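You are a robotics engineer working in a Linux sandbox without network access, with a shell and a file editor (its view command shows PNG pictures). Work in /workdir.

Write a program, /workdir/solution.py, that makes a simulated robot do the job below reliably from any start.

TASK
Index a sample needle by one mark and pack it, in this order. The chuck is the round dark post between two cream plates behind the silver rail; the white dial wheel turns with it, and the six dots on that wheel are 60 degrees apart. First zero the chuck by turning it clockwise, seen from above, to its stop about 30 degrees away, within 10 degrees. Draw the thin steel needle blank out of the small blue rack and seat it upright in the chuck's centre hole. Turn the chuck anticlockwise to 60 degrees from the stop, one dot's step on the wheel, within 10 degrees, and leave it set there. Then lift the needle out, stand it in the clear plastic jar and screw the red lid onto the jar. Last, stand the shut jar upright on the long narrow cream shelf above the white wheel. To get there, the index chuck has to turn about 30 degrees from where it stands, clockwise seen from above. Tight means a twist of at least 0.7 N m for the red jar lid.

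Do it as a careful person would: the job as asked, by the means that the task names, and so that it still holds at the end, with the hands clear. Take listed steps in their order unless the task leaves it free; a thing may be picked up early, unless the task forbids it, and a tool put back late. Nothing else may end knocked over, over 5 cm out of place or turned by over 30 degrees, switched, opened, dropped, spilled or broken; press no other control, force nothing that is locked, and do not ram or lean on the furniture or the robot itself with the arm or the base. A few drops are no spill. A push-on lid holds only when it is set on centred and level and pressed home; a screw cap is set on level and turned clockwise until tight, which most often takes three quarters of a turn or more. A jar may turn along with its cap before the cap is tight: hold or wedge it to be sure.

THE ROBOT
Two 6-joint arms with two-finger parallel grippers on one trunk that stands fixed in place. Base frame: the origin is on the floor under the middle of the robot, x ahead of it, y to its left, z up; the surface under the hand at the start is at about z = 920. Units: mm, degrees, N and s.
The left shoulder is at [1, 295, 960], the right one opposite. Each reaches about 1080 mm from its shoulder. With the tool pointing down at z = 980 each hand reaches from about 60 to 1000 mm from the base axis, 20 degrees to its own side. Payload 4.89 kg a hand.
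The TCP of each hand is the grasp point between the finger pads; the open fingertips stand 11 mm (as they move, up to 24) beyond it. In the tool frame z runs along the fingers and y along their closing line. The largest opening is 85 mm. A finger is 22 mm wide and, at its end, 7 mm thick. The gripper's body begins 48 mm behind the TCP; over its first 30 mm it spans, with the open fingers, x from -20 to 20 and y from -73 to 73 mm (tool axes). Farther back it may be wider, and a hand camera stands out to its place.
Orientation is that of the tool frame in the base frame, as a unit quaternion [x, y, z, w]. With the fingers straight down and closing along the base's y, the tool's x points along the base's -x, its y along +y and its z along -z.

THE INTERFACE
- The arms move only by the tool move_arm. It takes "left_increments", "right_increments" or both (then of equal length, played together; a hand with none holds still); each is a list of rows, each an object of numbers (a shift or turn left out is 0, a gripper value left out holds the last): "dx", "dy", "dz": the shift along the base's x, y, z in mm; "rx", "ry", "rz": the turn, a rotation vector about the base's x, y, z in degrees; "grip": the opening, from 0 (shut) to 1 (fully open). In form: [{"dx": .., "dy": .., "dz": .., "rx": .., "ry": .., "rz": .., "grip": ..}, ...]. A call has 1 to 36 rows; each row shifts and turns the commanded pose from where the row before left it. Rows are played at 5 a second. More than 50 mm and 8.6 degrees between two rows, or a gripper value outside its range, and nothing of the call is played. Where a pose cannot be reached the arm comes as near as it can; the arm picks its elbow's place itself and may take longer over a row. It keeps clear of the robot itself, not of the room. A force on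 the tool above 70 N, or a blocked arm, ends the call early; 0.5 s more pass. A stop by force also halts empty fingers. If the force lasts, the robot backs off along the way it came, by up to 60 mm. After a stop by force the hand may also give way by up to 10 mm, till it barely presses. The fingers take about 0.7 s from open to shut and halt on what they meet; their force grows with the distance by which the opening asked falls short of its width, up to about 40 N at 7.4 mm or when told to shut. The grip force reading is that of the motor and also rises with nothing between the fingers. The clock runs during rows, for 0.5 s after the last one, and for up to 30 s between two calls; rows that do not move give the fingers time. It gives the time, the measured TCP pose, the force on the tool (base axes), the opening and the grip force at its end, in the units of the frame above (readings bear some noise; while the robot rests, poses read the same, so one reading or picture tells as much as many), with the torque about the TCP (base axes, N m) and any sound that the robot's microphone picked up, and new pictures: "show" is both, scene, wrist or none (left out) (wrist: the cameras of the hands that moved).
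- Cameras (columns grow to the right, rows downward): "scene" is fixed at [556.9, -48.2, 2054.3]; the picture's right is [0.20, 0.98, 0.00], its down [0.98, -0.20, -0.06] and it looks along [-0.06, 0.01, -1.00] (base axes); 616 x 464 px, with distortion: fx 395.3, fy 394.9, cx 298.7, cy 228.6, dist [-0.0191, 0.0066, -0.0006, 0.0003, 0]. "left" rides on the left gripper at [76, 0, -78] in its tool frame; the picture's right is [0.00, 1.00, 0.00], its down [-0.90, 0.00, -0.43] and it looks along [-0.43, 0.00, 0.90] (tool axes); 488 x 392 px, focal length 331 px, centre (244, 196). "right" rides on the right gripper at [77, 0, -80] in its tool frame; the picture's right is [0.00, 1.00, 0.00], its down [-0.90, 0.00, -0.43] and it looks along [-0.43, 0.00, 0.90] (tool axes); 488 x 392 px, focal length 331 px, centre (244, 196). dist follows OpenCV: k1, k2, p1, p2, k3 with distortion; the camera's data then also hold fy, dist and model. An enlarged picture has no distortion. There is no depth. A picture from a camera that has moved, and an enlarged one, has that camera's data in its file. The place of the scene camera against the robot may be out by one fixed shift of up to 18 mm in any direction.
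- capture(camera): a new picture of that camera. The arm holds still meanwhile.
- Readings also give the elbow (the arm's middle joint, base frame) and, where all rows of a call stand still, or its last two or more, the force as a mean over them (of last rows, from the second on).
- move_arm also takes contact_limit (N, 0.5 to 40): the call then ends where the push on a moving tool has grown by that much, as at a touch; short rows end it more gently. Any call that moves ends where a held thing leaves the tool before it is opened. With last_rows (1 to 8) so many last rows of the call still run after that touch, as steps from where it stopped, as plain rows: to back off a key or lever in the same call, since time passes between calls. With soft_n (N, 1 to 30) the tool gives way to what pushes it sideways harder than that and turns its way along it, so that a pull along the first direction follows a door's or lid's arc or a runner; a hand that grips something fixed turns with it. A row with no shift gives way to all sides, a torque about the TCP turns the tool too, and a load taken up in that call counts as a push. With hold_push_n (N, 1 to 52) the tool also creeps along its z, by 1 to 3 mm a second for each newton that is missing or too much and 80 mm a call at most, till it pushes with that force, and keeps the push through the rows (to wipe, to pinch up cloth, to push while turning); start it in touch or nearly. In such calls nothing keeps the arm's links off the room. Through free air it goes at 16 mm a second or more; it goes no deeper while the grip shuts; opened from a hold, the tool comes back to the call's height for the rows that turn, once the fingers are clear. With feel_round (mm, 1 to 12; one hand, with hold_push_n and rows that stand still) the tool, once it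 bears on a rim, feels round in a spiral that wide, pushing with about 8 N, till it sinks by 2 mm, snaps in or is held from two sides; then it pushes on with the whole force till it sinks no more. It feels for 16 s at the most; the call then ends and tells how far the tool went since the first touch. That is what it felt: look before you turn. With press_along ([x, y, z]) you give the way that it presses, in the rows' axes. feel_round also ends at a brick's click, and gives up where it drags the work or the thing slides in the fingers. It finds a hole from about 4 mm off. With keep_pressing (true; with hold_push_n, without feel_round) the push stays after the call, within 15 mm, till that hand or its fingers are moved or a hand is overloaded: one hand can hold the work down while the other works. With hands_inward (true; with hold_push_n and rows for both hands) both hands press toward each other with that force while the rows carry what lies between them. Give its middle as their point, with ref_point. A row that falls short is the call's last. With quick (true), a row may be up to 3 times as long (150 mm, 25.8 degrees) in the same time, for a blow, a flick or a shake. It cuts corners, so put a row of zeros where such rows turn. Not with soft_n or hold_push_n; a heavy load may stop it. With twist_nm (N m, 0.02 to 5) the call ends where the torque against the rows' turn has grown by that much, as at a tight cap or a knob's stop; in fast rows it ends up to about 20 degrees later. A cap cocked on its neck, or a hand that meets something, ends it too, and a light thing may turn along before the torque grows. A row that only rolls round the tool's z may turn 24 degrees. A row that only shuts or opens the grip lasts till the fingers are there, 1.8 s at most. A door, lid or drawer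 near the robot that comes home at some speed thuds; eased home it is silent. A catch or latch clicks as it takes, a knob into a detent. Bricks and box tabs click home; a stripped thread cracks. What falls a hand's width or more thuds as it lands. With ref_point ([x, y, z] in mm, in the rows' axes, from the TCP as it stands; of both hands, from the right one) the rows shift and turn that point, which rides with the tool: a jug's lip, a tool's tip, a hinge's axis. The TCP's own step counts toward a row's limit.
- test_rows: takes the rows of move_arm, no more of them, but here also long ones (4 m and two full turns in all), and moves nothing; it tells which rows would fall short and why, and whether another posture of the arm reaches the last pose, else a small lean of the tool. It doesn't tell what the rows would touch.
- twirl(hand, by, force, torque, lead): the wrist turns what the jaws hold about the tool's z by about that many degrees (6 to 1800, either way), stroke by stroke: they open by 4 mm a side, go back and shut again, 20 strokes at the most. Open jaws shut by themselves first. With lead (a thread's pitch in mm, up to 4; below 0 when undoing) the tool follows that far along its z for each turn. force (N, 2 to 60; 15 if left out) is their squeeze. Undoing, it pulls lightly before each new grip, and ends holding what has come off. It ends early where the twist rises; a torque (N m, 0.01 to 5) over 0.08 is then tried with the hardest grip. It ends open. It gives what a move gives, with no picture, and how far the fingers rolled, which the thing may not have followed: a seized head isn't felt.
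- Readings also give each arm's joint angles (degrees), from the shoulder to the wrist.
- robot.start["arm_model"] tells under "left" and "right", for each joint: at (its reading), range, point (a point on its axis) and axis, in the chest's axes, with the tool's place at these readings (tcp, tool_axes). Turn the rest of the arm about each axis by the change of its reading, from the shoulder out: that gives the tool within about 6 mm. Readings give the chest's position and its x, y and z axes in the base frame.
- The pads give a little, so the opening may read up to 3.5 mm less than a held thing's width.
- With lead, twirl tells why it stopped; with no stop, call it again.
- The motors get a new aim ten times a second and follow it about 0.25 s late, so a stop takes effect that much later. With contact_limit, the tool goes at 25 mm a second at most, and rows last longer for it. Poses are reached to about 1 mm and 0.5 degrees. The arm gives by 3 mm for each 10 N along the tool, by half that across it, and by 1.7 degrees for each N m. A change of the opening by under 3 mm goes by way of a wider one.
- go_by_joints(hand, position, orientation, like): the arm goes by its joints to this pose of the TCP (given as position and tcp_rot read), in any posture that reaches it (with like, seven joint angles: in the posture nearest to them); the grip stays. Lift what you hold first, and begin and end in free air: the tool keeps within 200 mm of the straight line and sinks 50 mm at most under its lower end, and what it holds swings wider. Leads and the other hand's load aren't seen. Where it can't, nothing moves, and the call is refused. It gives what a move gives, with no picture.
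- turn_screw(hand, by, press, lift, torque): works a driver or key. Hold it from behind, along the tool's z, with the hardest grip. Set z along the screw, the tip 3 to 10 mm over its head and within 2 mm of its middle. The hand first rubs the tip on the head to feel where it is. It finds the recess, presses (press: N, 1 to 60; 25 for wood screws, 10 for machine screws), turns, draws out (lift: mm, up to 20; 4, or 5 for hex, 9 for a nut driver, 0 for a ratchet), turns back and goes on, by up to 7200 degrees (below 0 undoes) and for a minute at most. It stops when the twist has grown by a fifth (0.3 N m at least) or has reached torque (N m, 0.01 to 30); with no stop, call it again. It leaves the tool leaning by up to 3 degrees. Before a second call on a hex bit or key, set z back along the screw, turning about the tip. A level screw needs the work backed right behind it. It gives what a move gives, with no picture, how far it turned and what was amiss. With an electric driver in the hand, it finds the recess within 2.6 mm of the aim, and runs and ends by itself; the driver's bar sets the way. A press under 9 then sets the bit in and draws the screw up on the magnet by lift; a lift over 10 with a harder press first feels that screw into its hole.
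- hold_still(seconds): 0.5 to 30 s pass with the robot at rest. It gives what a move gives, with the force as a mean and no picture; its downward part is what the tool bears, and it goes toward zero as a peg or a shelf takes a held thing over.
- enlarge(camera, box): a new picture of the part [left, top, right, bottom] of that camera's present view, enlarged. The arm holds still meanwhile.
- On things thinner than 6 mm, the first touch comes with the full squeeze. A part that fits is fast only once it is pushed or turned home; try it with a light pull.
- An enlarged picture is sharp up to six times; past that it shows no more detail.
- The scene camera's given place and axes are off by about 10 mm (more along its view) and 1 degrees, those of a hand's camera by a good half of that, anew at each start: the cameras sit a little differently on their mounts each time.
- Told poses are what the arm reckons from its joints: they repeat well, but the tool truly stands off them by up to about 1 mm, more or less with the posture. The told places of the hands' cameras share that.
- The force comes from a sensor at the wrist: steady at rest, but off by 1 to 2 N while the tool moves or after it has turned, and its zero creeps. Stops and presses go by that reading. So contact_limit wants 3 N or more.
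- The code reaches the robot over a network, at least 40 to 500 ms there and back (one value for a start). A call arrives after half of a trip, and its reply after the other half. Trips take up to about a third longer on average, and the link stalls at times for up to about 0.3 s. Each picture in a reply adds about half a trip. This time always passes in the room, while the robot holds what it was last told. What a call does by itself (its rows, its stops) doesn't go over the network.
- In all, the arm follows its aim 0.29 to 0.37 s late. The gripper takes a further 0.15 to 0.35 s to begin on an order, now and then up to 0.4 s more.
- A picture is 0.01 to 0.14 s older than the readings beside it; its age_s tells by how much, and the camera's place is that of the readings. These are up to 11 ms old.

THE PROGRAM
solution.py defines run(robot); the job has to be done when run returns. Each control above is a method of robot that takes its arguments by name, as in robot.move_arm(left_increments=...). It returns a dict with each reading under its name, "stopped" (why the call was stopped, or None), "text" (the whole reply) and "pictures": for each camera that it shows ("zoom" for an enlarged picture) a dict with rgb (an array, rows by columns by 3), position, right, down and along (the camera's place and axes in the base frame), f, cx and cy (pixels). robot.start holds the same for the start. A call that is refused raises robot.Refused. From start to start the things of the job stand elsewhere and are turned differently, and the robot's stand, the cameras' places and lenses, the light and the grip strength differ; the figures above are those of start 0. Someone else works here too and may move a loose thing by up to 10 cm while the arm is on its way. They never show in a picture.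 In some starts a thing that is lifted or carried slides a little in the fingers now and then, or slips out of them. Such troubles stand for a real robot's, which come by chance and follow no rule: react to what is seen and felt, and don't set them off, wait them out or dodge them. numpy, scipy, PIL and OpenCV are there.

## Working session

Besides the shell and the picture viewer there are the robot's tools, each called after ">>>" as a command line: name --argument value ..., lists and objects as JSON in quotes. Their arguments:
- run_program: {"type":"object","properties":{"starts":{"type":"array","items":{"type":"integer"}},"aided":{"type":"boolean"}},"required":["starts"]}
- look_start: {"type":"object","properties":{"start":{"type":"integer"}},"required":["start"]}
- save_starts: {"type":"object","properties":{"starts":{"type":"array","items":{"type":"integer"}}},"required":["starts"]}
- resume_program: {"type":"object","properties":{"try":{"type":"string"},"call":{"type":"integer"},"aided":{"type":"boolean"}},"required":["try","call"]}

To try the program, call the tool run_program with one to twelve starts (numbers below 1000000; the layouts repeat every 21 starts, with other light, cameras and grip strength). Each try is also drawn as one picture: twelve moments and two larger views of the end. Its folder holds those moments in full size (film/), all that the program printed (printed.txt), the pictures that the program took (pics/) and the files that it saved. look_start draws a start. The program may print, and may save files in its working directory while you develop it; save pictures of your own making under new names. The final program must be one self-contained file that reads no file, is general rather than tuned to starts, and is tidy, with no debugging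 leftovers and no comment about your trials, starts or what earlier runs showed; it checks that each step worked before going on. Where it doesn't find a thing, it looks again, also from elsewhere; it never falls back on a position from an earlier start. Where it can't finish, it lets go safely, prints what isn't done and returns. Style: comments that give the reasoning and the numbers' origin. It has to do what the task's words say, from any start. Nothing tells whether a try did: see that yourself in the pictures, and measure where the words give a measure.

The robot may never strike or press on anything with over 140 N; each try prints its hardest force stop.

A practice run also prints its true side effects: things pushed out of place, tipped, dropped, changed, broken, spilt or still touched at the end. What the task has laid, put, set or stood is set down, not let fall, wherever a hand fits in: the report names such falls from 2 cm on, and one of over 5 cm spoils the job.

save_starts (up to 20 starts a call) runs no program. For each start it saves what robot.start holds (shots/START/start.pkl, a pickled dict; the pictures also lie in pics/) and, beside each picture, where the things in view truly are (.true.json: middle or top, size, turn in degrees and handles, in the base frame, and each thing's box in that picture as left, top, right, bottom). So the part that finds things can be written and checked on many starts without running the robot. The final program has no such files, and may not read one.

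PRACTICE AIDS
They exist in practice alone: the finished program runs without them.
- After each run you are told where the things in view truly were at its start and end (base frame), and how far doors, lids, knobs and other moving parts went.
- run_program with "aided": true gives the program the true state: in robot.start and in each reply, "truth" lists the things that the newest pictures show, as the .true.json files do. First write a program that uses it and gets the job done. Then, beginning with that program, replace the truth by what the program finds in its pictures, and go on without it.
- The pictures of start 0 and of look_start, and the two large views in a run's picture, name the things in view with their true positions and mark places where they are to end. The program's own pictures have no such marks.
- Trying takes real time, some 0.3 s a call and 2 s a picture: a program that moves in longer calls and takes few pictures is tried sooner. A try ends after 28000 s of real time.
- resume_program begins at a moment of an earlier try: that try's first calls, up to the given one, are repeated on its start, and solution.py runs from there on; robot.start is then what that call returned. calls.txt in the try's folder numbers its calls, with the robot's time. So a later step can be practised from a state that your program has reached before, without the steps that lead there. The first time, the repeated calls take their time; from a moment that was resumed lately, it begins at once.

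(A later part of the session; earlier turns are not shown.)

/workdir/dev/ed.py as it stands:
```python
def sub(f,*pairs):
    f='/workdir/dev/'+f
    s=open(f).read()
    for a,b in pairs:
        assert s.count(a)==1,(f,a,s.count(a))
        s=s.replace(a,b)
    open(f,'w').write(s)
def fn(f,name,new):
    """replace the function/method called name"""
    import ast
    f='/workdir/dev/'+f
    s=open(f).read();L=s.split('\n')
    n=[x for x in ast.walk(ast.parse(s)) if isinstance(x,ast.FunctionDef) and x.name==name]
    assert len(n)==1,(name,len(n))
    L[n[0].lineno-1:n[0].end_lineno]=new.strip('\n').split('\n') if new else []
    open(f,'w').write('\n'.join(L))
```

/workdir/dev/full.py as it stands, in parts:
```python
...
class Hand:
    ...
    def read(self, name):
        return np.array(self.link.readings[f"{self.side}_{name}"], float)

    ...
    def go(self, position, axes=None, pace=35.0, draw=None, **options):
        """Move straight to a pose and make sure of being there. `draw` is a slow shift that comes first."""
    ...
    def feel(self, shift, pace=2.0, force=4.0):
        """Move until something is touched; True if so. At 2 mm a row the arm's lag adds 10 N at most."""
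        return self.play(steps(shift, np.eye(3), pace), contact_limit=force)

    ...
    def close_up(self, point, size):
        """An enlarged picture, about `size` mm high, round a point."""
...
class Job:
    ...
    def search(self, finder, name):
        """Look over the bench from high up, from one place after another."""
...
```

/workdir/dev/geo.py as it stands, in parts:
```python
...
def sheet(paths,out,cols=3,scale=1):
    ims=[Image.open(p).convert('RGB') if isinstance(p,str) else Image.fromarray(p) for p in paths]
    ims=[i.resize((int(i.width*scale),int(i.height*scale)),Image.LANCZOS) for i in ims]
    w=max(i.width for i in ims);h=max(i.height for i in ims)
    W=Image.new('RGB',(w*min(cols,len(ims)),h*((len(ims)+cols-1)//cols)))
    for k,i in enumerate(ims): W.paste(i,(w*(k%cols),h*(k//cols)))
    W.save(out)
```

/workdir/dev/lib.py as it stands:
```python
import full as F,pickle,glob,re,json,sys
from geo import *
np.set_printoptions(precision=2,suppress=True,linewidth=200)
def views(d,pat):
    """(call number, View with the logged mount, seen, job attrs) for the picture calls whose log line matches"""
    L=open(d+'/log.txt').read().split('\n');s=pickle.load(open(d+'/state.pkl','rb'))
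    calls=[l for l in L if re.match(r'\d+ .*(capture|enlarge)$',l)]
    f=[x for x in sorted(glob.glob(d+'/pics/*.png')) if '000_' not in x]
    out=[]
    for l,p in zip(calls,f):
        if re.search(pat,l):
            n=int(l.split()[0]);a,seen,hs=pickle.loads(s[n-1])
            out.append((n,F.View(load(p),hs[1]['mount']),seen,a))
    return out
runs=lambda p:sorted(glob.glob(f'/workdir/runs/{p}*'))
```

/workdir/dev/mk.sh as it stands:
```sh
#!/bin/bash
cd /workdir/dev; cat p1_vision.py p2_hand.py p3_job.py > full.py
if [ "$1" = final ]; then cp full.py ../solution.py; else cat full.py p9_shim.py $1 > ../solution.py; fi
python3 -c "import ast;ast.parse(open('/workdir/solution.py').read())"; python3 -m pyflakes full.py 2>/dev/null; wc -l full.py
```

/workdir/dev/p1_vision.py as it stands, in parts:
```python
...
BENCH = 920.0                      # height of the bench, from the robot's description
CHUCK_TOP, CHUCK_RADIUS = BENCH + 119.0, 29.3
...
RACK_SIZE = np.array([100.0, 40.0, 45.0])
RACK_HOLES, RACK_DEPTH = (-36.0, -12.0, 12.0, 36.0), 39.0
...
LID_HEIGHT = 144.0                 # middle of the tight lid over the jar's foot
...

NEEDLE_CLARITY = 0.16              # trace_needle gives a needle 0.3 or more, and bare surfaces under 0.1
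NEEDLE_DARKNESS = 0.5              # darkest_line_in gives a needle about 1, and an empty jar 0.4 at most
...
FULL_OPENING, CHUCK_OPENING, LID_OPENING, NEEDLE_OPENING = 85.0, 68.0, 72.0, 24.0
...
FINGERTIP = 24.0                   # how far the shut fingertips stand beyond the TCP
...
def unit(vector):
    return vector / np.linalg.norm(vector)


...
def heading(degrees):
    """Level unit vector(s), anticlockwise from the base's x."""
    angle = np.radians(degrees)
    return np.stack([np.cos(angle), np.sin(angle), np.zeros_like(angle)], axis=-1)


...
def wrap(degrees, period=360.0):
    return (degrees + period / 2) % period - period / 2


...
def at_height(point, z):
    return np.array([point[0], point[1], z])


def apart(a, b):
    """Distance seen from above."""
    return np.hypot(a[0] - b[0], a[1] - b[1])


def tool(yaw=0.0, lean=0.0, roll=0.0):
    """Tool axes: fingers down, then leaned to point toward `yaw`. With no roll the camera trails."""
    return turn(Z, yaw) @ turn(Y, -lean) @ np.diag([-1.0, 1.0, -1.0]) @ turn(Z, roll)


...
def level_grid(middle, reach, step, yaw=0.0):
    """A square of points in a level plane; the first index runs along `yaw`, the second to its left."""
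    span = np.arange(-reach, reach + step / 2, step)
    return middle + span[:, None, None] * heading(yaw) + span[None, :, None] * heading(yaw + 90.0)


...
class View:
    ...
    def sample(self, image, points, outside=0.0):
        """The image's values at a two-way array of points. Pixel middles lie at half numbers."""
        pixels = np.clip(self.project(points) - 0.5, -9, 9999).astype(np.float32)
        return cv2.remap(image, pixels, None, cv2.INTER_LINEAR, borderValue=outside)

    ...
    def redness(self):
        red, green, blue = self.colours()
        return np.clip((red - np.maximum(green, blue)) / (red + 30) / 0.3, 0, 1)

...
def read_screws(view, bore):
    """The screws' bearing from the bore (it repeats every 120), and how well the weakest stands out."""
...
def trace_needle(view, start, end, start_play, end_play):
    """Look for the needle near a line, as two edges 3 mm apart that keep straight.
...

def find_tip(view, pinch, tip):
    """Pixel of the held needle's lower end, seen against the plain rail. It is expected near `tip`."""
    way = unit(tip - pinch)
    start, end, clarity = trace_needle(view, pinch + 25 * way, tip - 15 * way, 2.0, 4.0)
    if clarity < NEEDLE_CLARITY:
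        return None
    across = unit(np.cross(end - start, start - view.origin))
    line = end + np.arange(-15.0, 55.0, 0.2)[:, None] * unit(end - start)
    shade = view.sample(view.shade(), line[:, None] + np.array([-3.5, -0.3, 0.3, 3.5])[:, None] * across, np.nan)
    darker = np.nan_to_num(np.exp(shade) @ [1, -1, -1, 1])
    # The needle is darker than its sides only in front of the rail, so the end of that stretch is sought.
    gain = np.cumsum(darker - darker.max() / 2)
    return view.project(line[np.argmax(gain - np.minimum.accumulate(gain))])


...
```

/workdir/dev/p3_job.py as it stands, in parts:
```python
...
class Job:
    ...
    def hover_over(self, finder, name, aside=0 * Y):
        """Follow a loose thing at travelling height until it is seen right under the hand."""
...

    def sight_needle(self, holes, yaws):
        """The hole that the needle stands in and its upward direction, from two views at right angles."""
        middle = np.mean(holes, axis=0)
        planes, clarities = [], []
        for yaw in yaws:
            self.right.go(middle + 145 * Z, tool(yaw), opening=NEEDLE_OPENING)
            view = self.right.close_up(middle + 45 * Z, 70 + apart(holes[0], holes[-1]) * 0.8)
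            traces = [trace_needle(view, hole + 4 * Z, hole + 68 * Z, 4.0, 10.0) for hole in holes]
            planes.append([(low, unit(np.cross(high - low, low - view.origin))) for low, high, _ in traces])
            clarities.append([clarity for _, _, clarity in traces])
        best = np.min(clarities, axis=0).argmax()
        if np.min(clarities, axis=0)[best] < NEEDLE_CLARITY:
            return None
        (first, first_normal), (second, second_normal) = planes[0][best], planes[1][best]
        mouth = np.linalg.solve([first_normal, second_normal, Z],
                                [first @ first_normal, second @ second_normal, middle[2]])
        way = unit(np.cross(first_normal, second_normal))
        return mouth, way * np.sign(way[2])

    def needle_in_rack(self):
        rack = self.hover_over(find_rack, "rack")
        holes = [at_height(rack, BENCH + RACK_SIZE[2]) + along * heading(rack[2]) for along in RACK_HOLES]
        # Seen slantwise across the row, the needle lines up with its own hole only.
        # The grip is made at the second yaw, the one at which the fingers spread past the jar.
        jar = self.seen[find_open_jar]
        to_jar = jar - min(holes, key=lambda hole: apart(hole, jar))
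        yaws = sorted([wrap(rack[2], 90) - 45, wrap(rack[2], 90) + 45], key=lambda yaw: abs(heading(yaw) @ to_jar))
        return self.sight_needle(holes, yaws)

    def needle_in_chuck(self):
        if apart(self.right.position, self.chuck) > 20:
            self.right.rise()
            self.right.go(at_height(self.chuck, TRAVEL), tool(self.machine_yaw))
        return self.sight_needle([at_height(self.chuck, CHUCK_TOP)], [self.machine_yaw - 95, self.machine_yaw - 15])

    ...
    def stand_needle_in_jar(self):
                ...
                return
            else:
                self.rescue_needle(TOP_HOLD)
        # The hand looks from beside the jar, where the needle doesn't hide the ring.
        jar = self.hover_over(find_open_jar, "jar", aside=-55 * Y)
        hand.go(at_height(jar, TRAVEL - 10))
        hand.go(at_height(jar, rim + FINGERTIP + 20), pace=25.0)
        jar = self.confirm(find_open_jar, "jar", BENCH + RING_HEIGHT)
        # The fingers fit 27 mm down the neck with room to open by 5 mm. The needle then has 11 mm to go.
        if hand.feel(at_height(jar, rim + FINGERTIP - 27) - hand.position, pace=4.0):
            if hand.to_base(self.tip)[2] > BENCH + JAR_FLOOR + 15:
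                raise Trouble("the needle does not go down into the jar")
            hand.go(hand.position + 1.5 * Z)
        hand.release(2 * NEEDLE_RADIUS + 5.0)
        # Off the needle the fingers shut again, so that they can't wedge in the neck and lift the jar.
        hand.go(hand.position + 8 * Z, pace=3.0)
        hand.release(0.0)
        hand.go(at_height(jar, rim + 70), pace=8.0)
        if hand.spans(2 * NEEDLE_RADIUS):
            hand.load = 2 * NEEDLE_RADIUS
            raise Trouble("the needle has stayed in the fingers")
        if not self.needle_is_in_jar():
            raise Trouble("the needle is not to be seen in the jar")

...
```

>>> resume_program --try "056_start10507" --call 90 --aided true

```text
start 10507: the program ran to its end; ended at 227 s after 36 calls; force stops 0; side effects: none; picture: runs/059_start10507/film.png
truly, at the start (base frame, mm): index chuck middle [685.0, -133.0, 1006.0], turned to 30.0 degrees (shut 0.0, open 240.0); needle blank middle [366.0, 125.0, 986.0], turned -90.0 degrees; index chuck bore top [685.0, -133.0, 1000.0], turned -60.0 degrees; needle jar middle [488.0, -180.0, 994.0], turned -124.0 degrees; narrow feed shelf top [800.0, 10.0, 1078.0], turned -90.0 degrees; blue needle rack middle [400.0, 127.0, 942.0], turned 0.0 degrees; red jar lid middle [380.0, -150.0, 927.0], turned -90.0 degrees; needle pallet middle [711.0, -322.0, 1196.0], turned -90.0 degrees; banded card pack middle [402.0, 345.0, 957.0], turned -90.0 degrees; needle pallet middle [711.0, -323.0, 1155.0], turned -90.0 degrees; white index wheel middle [654.0, 68.0, 975.0], turned to 30.0 degrees (shut 0.0, open 240.0); needle pallet middle [710.0, -322.0, 1135.0], turned -90.0 degrees
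truly, at the end (base frame, mm): index chuck middle [685.0, -133.0, 1006.0], turned to 61.7 degrees (shut 0.0, open 240.0); needle blank middle [492.0, -185.0, 982.0], turned 27.0 degrees; index chuck bore top [685.0, -133.0, 1000.0], turned -28.0 degrees; needle jar middle [488.0, -179.0, 994.0], turned -124.0 degrees; narrow feed shelf top [800.0, 10.0, 1078.0], turned -90.0 degrees; red jar lid middle [380.0, -150.0, 927.0], turned -90.0 degrees; needle pallet middle [711.0, -321.0, 992.0], turned -91.0 degrees; needle pallet middle [710.0, -323.0, 971.0], turned -90.0 degrees; needle pallet middle [711.0, -322.0, 951.0], turned -90.0 degrees; needle pallet middle [711.0, -322.0, 1196.0], turned -90.0 degrees; needle pallet middle [710.0, -321.0, 930.0], turned -91.0 degrees; white index wheel middle [654.0, 68.0, 975.0], turned to 61.7 degrees (shut 0.0, open 240.0); blue needle rack middle [401.0, 127.0, 942.0], turned 0.0 degrees; banded card pack middle [402.0, 345.0, 957.0], turned -90.0 degrees; card holder middle [400.0, 345.0, 950.0], turned -90.0 degrees
truly, parts that move: index chuck turns from 0 (shut) to 240 (open) degrees: 30 at the start, 30 to 61.7 on the way, 61.7 at the end; white index wheel turns from 0 (shut) to 240 (open) degrees: 30 at the start, 30 to 61.7 on the way, 61.7 at the end
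29 [487.7, -178.5, 1062.3] 10.6 0.0 [0.5, 0.4, 0.7] [([488.0, -180.0, 994.0], 1)]
28 [488.1, -178.7, 1063.9] 13.5 0.0 [0.2, 0.5, 1.4] [([488.0, -179.0, 994.0], 0)]
27 [487.9, -178.9, 1064.8] 17.5 0.0 [0.6, 0.9, 2.2] [([488.0, -179.0, 994.0], 0)]
26 [487.7, -179.0, 1066.0] 18.5 0.1 [0.4, 0.5, 2.7] [([488.0, -179.0, 994.0], 0)]
25 [487.8, -178.9, 1066.8] 19.1 0.2 [0.3, 0.7, 2.1] [([488.0, -179.0, 994.0], 0)]
24 [487.7, -178.7, 1068.7] 21.1 0.0 [0.4, 1.1, 1.7] [([488.0, -179.0, 994.0], 0)]
23 [487.6, -178.7, 1068.9] 20.8 0.0 [0.4, 0.9, 1.6] [([487.0, -178.0, 994.0], 0)]
22 [487.5, -178.7, 1069.9] 21.1 0.0 [0.2, 1.2, 1.6] [([487.0, -179.0, 994.0], 0)]
20 [487.8, -178.9, 1072.5] 22.4 0.0 [0.0, 0.7, 1.0] [([488.0, -179.0, 994.0], 0)]
```

```bash
cd /workdir/dev; cat > /tmp/e.py <<'EOF'
import sys; sys.path.insert(0,'/workdir/dev')
from ed import *
fn('p3_job.py','sight_needle','''
    def sight_needle(self, hole, yaws):
        """Where the needle leaves a hole, and its upward direction. Two views at right angles each give a plane."""
        normals, offsets = [Z], [hole[2]]
        for yaw in yaws:
            self.right.go(hole + 145 * Z, tool(yaw), opening=NEEDLE_OPENING)
            view = self.right.close_up(hole + 45 * Z, 70)
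            low, high, clarity = trace_standing_needle(view, hole)
            if clarity < NEEDLE_CLARITY:
                return None
            normals.append(unit(np.cross(high - low, low - view.origin)))
            offsets.append(low @ normals[-1])
        way = unit(np.cross(*normals[1:]))
        return np.linalg.solve(normals, offsets), way * np.sign(way[2])
''')
fn('p3_job.py','needle_in_rack','''
    def needle_in_rack(self):
        rack = self.hover_over(find_rack, "rack")
        middle = at_height(rack, BENCH + RACK_SIZE[2])
        holes = [middle + along * heading(rack[2]) for along in RACK_HOLES]
        # Seen slantwise across the row, the needle lines up with its own hole only.
        # The grip is made at the second yaw, the one at which the fingers spread past the jar.
        jar = self.seen[find_open_jar]
        to_jar = jar - min(holes, key=lambda hole: apart(hole, jar))
        yaws = sorted([wrap(rack[2], 90) - 45, wrap(rack[2], 90) + 45], key=lambda yaw: abs(heading(yaw) @ to_jar))
        self.right.go(middle + 145 * Z, tool(yaws[0]), opening=NEEDLE_OPENING)
        view = self.right.close_up(middle + 45 * Z, 130)
        return self.sight_needle(max(holes, key=lambda hole: trace_standing_needle(view, hole)[2]), yaws)
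''')
sub('p3_job.py',
("self.sight_needle([at_height(self.chuck, CHUCK_TOP)], [","self.sight_needle(at_height(self.chuck, CHUCK_TOP), ["),
("""        # The fingers fit 27 mm down the neck with room to open by 5 mm. The needle then has 11 mm to go.
        if hand.feel(at_height(jar, rim + FINGERTIP - 27)""","""        # The fingers go 25 mm down the neck; from 28 mm on they can catch in it. The needle then has 13 mm to go.
        if hand.feel(at_height(jar, rim + FINGERTIP - 25)"""),
("        # Off the needle the fingers shut again, so that they can't wedge in the neck and lift the jar.\n","        # Shut again, the fingers leave the neck with most room, and tell if the needle has clung to them.\n"))
sub('p1_vision.py',('''def find_tip(view''','''def trace_standing_needle(view, hole):
    """The rack's holes are wide enough to let the needle lean by some 6 degrees."""
    return trace_needle(view, hole + 4 * Z, hole + 68 * Z, 4.0, 10.0)


def find_tip(view'''))
EOF
python3 /tmp/e.py; ./mk.sh; grep -h -B1 -A0 '= sight_needle' ../runs/05[56]*/log.txt | grep sight | head -5; python3 - <<'EOF'
import glob,re,numpy as np
# how far off the hole's axis were the traced ends (play is 4 and 10)?
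R=[]
for f in glob.glob('/workdir/runs/0[345]*/log.txt'):
    L=open(f).read().split('\n');rack=None
    for i,l in enumerate(L):
        if 'find_rack [' in l: rack=np.array(re.findall(r'-?\d+\.\d*',l)[:3],float)
        if 'needle_in_rack>sight_needle enlarge' in l and rack is not None:
            T=[x for x in L[i+1:i+9] if 'trace_needle' in x][:4]
            for k,x in enumerate(T):
                v=np.array(re.findall(r'-?\d+\.\d*',x),float)
                if v[6]>.16:
                    h=rack[:2]+(-36+24*k)*np.array([np.cos(np.radians(rack[2])),np.sin(np.radians(rack[2]))])
                    R.append([np.linalg.norm(v[:2]-h),np.linalg.norm(v[3:5]-h),v[6]])
print(len(R),np.percentile(R,[0,2,50,90,98,100],axis=0).round(2))
EOF
```

```text
1424 full.py
   = sight_needle ([366.4 184. 965. ] [ 0. -0. 1.])
   = sight_needle ([ 686.9 -133.6 1039. ] [ 0. -0. 1.])
   = sight_needle ([ 686.6 -134.1 1039. ] [-0. 0. 1.])
   = sight_needle ([366.3 206.1 965. ] [ 0. -0. 1.])
   = sight_needle ([ 686.7 -133.8 1039. ] [ 0. -0. 1.])
248 [[0.24 0.13 0.34]
 [0.52 1.64 0.39]
 [1.79 4.88 0.53]
 [2.65 6.28 0.67]
 [3.02 7.08 0.69]
 [3.85 9.93 0.71]]
```

```bash
cd /workdir/dev; cat > tv12.py <<'EOF'
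from lib import *
from full import *
R=[];Q=[]
for d in runs('034')+runs('033')+runs('047')+runs('048')+runs('055')+runs('056')+runs('054'):
    for n,v,seen,a in views(d,r'needle_in_chuck>sight_needle enlarge'):
        b=at_height(a['chuck'],CHUCK_TOP)
        R.append([trace_needle(v,b+4*Z,b+68*Z,4,10)[2],trace_needle(v,b+4*Z,b+68*Z,5,13)[2]])
    for n,v,seen,a in views(d,r'needle_in_rack>sight_needle enlarge'):
        r=seen['find_rack']
        for al in RACK_HOLES:
            b=at_height(r,965)+al*heading(r[2])
            Q.append([trace_needle(v,b+4*Z,b+68*Z,4,10)[2],trace_needle(v,b+4*Z,b+68*Z,5,13)[2]])
for R in (R,Q):
    R=np.array(R);y=R[:,0]>.16
    print(y.sum(),np.percentile(R[y],[0,2,10,50],axis=0).T);print((~y).sum(),np.sort(R[~y],axis=0)[-6:].T)
EOF
python3 tv12.py; cat ../runs/05[456]*/log.txt | grep -A1 -E '(draw_needle|sight_tip) enlarge' | grep -o '0\.[0-9]*) $' | sort | uniq -c | head -8
```

```text
270 [[0.29 0.33 0.37 0.46]
 [0.3  0.34 0.38 0.48]]
90 [[0.11 0.11 0.11 0.11 0.12 0.13]
 [0.11 0.12 0.12 0.12 0.13 0.14]]
176 [[0.34 0.39 0.41 0.53]
 [0.34 0.39 0.41 0.54]]
728 [[0.11 0.11 0.11 0.11 0.12 0.13]
 [0.12 0.12 0.12 0.13 0.14 0.14]]
      1 0.03) 
      3 0.04) 
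      1 0.05) 
      2 0.07) 
      1 0.08) 
      1 0.12) 
      1 0.14) 
      1 0.15) 
```

```bash
cd /workdir/dev; python3 - <<'EOF'
from ed import *
sub('p1_vision.py',("hole + 68 * Z, 4.0, 10.0)","hole + 68 * Z, 5.0, 13.0)"),
("NEEDLE_CLARITY = 0.16              # trace_needle gives a needle 0.3 or more, and bare surfaces under 0.1","NEEDLE_CLARITY = 0.2               # trace_needle gives a needle 0.3 or more, and bare surfaces under 0.15"))
EOF
./mk.sh; cat > margins.py <<'EOF'
from lib import *
from full import *
for d in sum((runs(a) for a in sys.argv[1:]),[]):
    T=open(d+'/log.txt').read();L=T.split('\n')
    num=lambda s:[float(x) for x in re.findall(r'-?\d+\.\d*',s)]
    fm=[num(l)[-1] for l in L if 'fit_mount' in l]
    nones=[l.split()[0][5:] for l in L if re.match(r'    find_\w+ None',l)]
    cl=[num(L[i+1])[-1] for i,l in enumerate(L) if re.search('(draw_needle|sight_tip) enlarge',l)]
    sc=[max(read_screws(v,m)[1] for m in level_grid(a['chuck'],1.2,.6).reshape(-1,3)) for n,v,s,a in views(d,'read_chuck enlarge')]
    dk=[num(l)[0] for l in L if 'darkest_line' in l]
    so=[]
    for n,v,s,a in views(d,'sees_lid_over capture'):
        spot=a['shelf'] if f'\n{n} leave_shelf' in T else s['find_shut_jar']
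        across = np.linspace(-22, 22, 12)[:, None, None] * unit(np.cross(Z, spot - v.origin))
        so.append(np.mean(v.sample(v.redness(), spot + across + (LID_HEIGHT + np.c_[-4:5]) * Z) > 0.3))
    free=[num(l)[0] for l in L if '= regrip_lid' in l]
    mz=[float(l.split('Mz ')[1].split()[0]) for l in L if 'tighten>twist' in l]
    fz=[num(l.split('[')[1])[2] for l in L if 'set_lid_on>feel' in l]
    print(d[-5:],f'mount {len(fm)} {fm[-1]}','needle %.2f'%min(cl),'screws %.2f'%min(sc),'push',T.count('push_needle_in>feel'),'dark',dk,'lidover',np.round(so,2),'sink',np.diff(fz).round(1),'twist',len(mz),'%.2f'%(max(mz)-free[-1]) if mz else '',dict((k,nones.count(k)) for k in nones))
EOF
python3 margins.py 055 056
```

```text
1424 full.py
10504 mount 8 0.31 needle 0.51 screws 0.31 push 1 dark [0.96] lidover [1. 1.] sink [-8.4] twist 5 1.02 {}
10510 mount 8 0.15 needle 0.46 screws 0.29 push 1 dark [0.67] lidover [1.   0.96] sink [-8.3] twist 5 1.04 {}
10516 mount 8 0.14 needle 0.44 screws 0.30 push 1 dark [0.88] lidover [1. 1.] sink [0.1] twist 5 1.04 {}
t8412 mount 8 0.17 needle 0.49 screws 0.30 push 1 dark [0.93] lidover [1. 1.] sink [-8.4] twist 8 1.02 {}
t8413 mount 8 0.3 needle 0.35 screws 0.29 push 1 dark [1.0] lidover [1. 1.] sink [-8.8] twist 8 1.02 {}
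t8414 mount 8 0.2 needle 0.52 screws 0.26 push 1 dark [0.09, 0.1, 0.05, 0.09, 0.11, 0.1, 0.08, 0.11, 0.11, 0.09, 0.11, 0.07, 0.08, 0.13, 0.05, 0.96] lidover [1. 1.] sink [-8.4] twist 10 1.02 {}
t8415 mount 8 0.27 needle 0.53 screws 0.28 push 1 dark [0.75] lidover [1. 1.] sink [-8.5] twist 6 1.08 {}
t8416 mount 8 0.14 needle 0.38 screws 0.30 push 1 dark [0.94] lidover [1. 1.] sink [-8.7] twist 5 1.02 {}
t8417 mount 8 0.21 needle 0.50 screws 0.29 push 1 dark [0.98] lidover [1. 1.] sink [-8.5] twist 5 1.04 {}
t8418 mount 8 0.12 needle 0.53 screws 0.30 push 1 dark [0.85] lidover [1. 1.] sink [-8.2] twist 8 1.08 {}
t8419 mount 8 0.22 needle 0.52 screws 0.28 push 1 dark [0.78] lidover [1. 1.] sink [-8.7] twist 7 1.04 {}
t8420 mount 8 0.4 needle 0.46 screws 0.28 push 1 dark [0.07, 1.06] lidover [1. 1.] sink [-8.7] twist 11 1.09 {}
10500 mount 8 0.17 needle 0.45 screws 0.29 push 1 dark [1.01] lidover [1. 1.] sink [-9.] twist 4 1.04 {}
10501 mount 8 0.26 needle 0.44 screws 0.28 push 1 dark [0.81] lidover [1. 1.] sink [-8.4] twist 11 1.04 {}
10502 mount 8 0.23 needle 0.52 screws 0.32 push 1 dark [0.92] lidover [1. 1.] sink [-8.3] twist 6 1.03 {}
10503 mount 8 0.19 needle 0.48 screws 0.28 push 1 dark [0.76] lidover [1. 1.] sink [-8.7] twist 8 1.03 {}
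10505 mount 8 0.23 needle 0.43 screws 0.33 push 1 dark [0.94] lidover [1. 1.] sink [-8.5] twist 5 1.02 {}
10506 mount 8 0.22 needle 0.38 screws 0.28 push 1 dark [0.86] lidover [1. 1.] sink [-8.5] twist 5 1.06 {}
10507 mount 8 0.19 needle 0.39 screws 0.29 push 1 dark [0.78] lidover [1. 1.] sink [-8.6] twist 6 1.02 {}
10508 mount 8 0.21 needle 0.48 screws 0.28 push 1 dark [0.77] lidover [1. 1.] sink [-8.8] twist 8 1.02 {}
10509 mount 8 0.28 needle 0.45 screws 0.31 push 1 dark [0.66] lidover [1. 1.] sink [-8.4] twist 5 1.07 {}
10511 mount 8 0.13 needle 0.03 screws 0.34 push 0 dark [] lidover [] sink [] twist 0  {}
10512 mount 8 0.15 needle 0.44 screws 0.31 push 1 dark [0.95] lidover [1. 1.] sink [-8.4] twist 8 1.05 {}
10518 mount 8 0.22 needle 0.52 screws 0.30 push 1 dark [0.84] lidover [1. 1.] sink [-8.6] twist 7 1.06 {}
```

```bash
cd /workdir/dev; grep -B22 -A16 -m1 'set_lid_on>feel' ../runs/055_start10516/log.txt | cut -c1-190; python3 - <<'EOF'
from lib import *
V=views('/workdir/runs/055_start10516',r'set_lid_on>|take_lid>confirm')
sheet([v.picture['rgb'] for n,v,s,a in V],'m.png',4,.7)
EOF
```

```text
    find_lid [ 379.4 -199.6 920. ] 
129 261.7s set_lid_on>take_lid r [ 378.9 -199.8 944.8] F[-0.8 -0.2 -0.3] Mz 0.0 o72.3 j6 14  
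130 264.4s take_lid>grip r [ 378.7 -199.8 944.9] F[-0.5 0.2 0.1] Mz 0.01 o50.8 j6 14  
131 267.5s hold_jar>hover_over r [ 378.5 -199.9 1230.3] F[-0.2 -0.4 -0.7] Mz -0.01 o50.8 j6 14  
132 269.5s hold_jar>hover_over r [ 503.4 -190.5 1229.5] F[-0.5 -0.4 -0.3] Mz -0.01 o50.8 j6 12  
133 hold_jar>hover_over capture
    find_open_jar [ 482.4 -120. 920. ] 
134 271.7s set_lid_on>hold_jar r [ 502.5 -190.9 1170.4] F[-0.7 -0.2 -0.1] Mz 0.0 o50.8 j6 12  
135 276.8s hold_jar>swing_left l [ 213.8 111.3 1302.4] F[ 0.9 -0.1 -2.8] Mz -0.13 o85.1 j6 0  
136 279.8s set_lid_on>hold_jar l [ 424. -52.7 1171.1] F[ 1. -0.5 -3.3] Mz -0.11 o85.1 j6 -2  
137 hold_jar>confirm enlarge
    find_open_jar [ 482.5 -120. 920. ] 
138 287.6s set_lid_on>hold_jar l [ 436.5 -68.6 1024.4] F[ 0.3 -0.2 0.3] Mz -0.02 o85.1 j6 -2  
139 hold_jar>confirm enlarge
    find_open_jar [ 482.5 -120. 920. ] 
140 291.8s set_lid_on>hold_jar l [ 476.6 -112.8 1016.8] F[-0.5 1.1 0. ] Mz -0.06 o85.1 j6 -2  
141 294.7s hold_jar>grip l [ 476.5 -112.7 1017. ] F[-0.6 0.6 -0.5] Mz -0.01 o58.1 j6 -2  
142 300.6s wind_wrist>twist r [ 503.1 -190.6 1169.9] F[-0.9 0.3 1.9] Mz 0.01 o50.8 j6 -165  
143 302.6s set_lid_on r [ 424.5 -116.6 1143.1] F[-1.1 0.8 1.5] Mz 0.02 o50.8 j6 -154  
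144 set_lid_on>confirm enlarge
    find_open_jar [ 483.8 -120.1 920. ] 
145 305.2s set_lid_on r [ 495.5 -121.1 1111.6] F[-1.4 0.8 2. ] Mz 0.02 o50.8 j6 -157  
146 308.1s set_lid_on>feel r [ 495.5 -120.7 1093. ] F[0.2 0.9 0.7] Mz -0.01 o50.8 j6 -157 stopped in row 10 (right hand): the force on the tool changed by as much as was asked 
147 set_lid_on>find_lid_on_rim capture
   = find_lid_on_rim [ 493.5 -120.1 1075.5]
148 310.5s set_lid_on r [ 486.1 -120.9 1095.8] F[ 0. -0.1 0. ] Mz 0.0 o50.8 j6 -157  
149 312.4s set_lid_on>feel r [ 486.4 -121. 1093.1] F[ 1.1 -0.3 1.2] Mz 0.0 o50.8 j6 -157 stopped in row 5 (right hand): the force on the tool changed by as much as was asked 
150 316.0s set_lid_on r [ 486.4 -120.7 1084.6] F[ 0.1 -0.3 1.2] Mz -0.03 o50.8 j6 -156 stopped in row 4 (right hand): it sank and bears again, or is held from two sides {'the right tool went
151 318.1s set_lid_on>release r [ 486.4 -120.7 1084.6] F[0. 0.5 0.3] Mz -0.01 o59.7 j6 -156  
152 319.7s wind_wrist>twist r [ 486.4 -120.7 1084.6] F[0. 0.8 0.5] Mz -0.01 o59.7 j6 -165  
153 321.4s screw_down>regrip_lid r [ 484.6 -120.2 1075.3] F[-0.1 0.6 0.3] Mz 0.0 o59.7 j6 -165  
154 323.5s regrip_lid>grip r [ 484.5 -120.4 1075.4] F[-0.5 -0.3 0. ] Mz -0.01 o50.2 j6 -165  
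   = regrip_lid 0.00
155 330.9s screw_down>twist r [ 485. -120.3 1073.5] F[ 1.5 -1.6 9.1] Mz 0.01 o50.2 j6 15  
156 339.1s screw_down>twist r [ 484.5 -120.4 1072.6] F[ 0.9 -3.8 7.5] Mz 0.3 o50.2 j6 82  
157 341.2s screw_down>twist r [ 484.3 -120.7 1072.7] F[ 1.1 -0.8 -2. ] Mz -0.07 o50.2 j6 90 stopped in row 5 (right hand): the torque grew by the amount asked 
158 343.5s release r [ 484.3 -120.7 1072.7] F[ 0.7 -1. -3.3] Mz -0.04 o60.1 j6 90  
159 344.9s wind_wrist>twist r [ 484.3 -120.7 1072.7] F[ 1.1 -0.8 -3.5] Mz -0.04 o60.1 j6 90  
160 346.3s tighten>regrip_lid r [ 485.2 -120. 1076. ] F[ 0.7 -0.7 -3.9] Mz -0.05 o60.1 j6 90  
```

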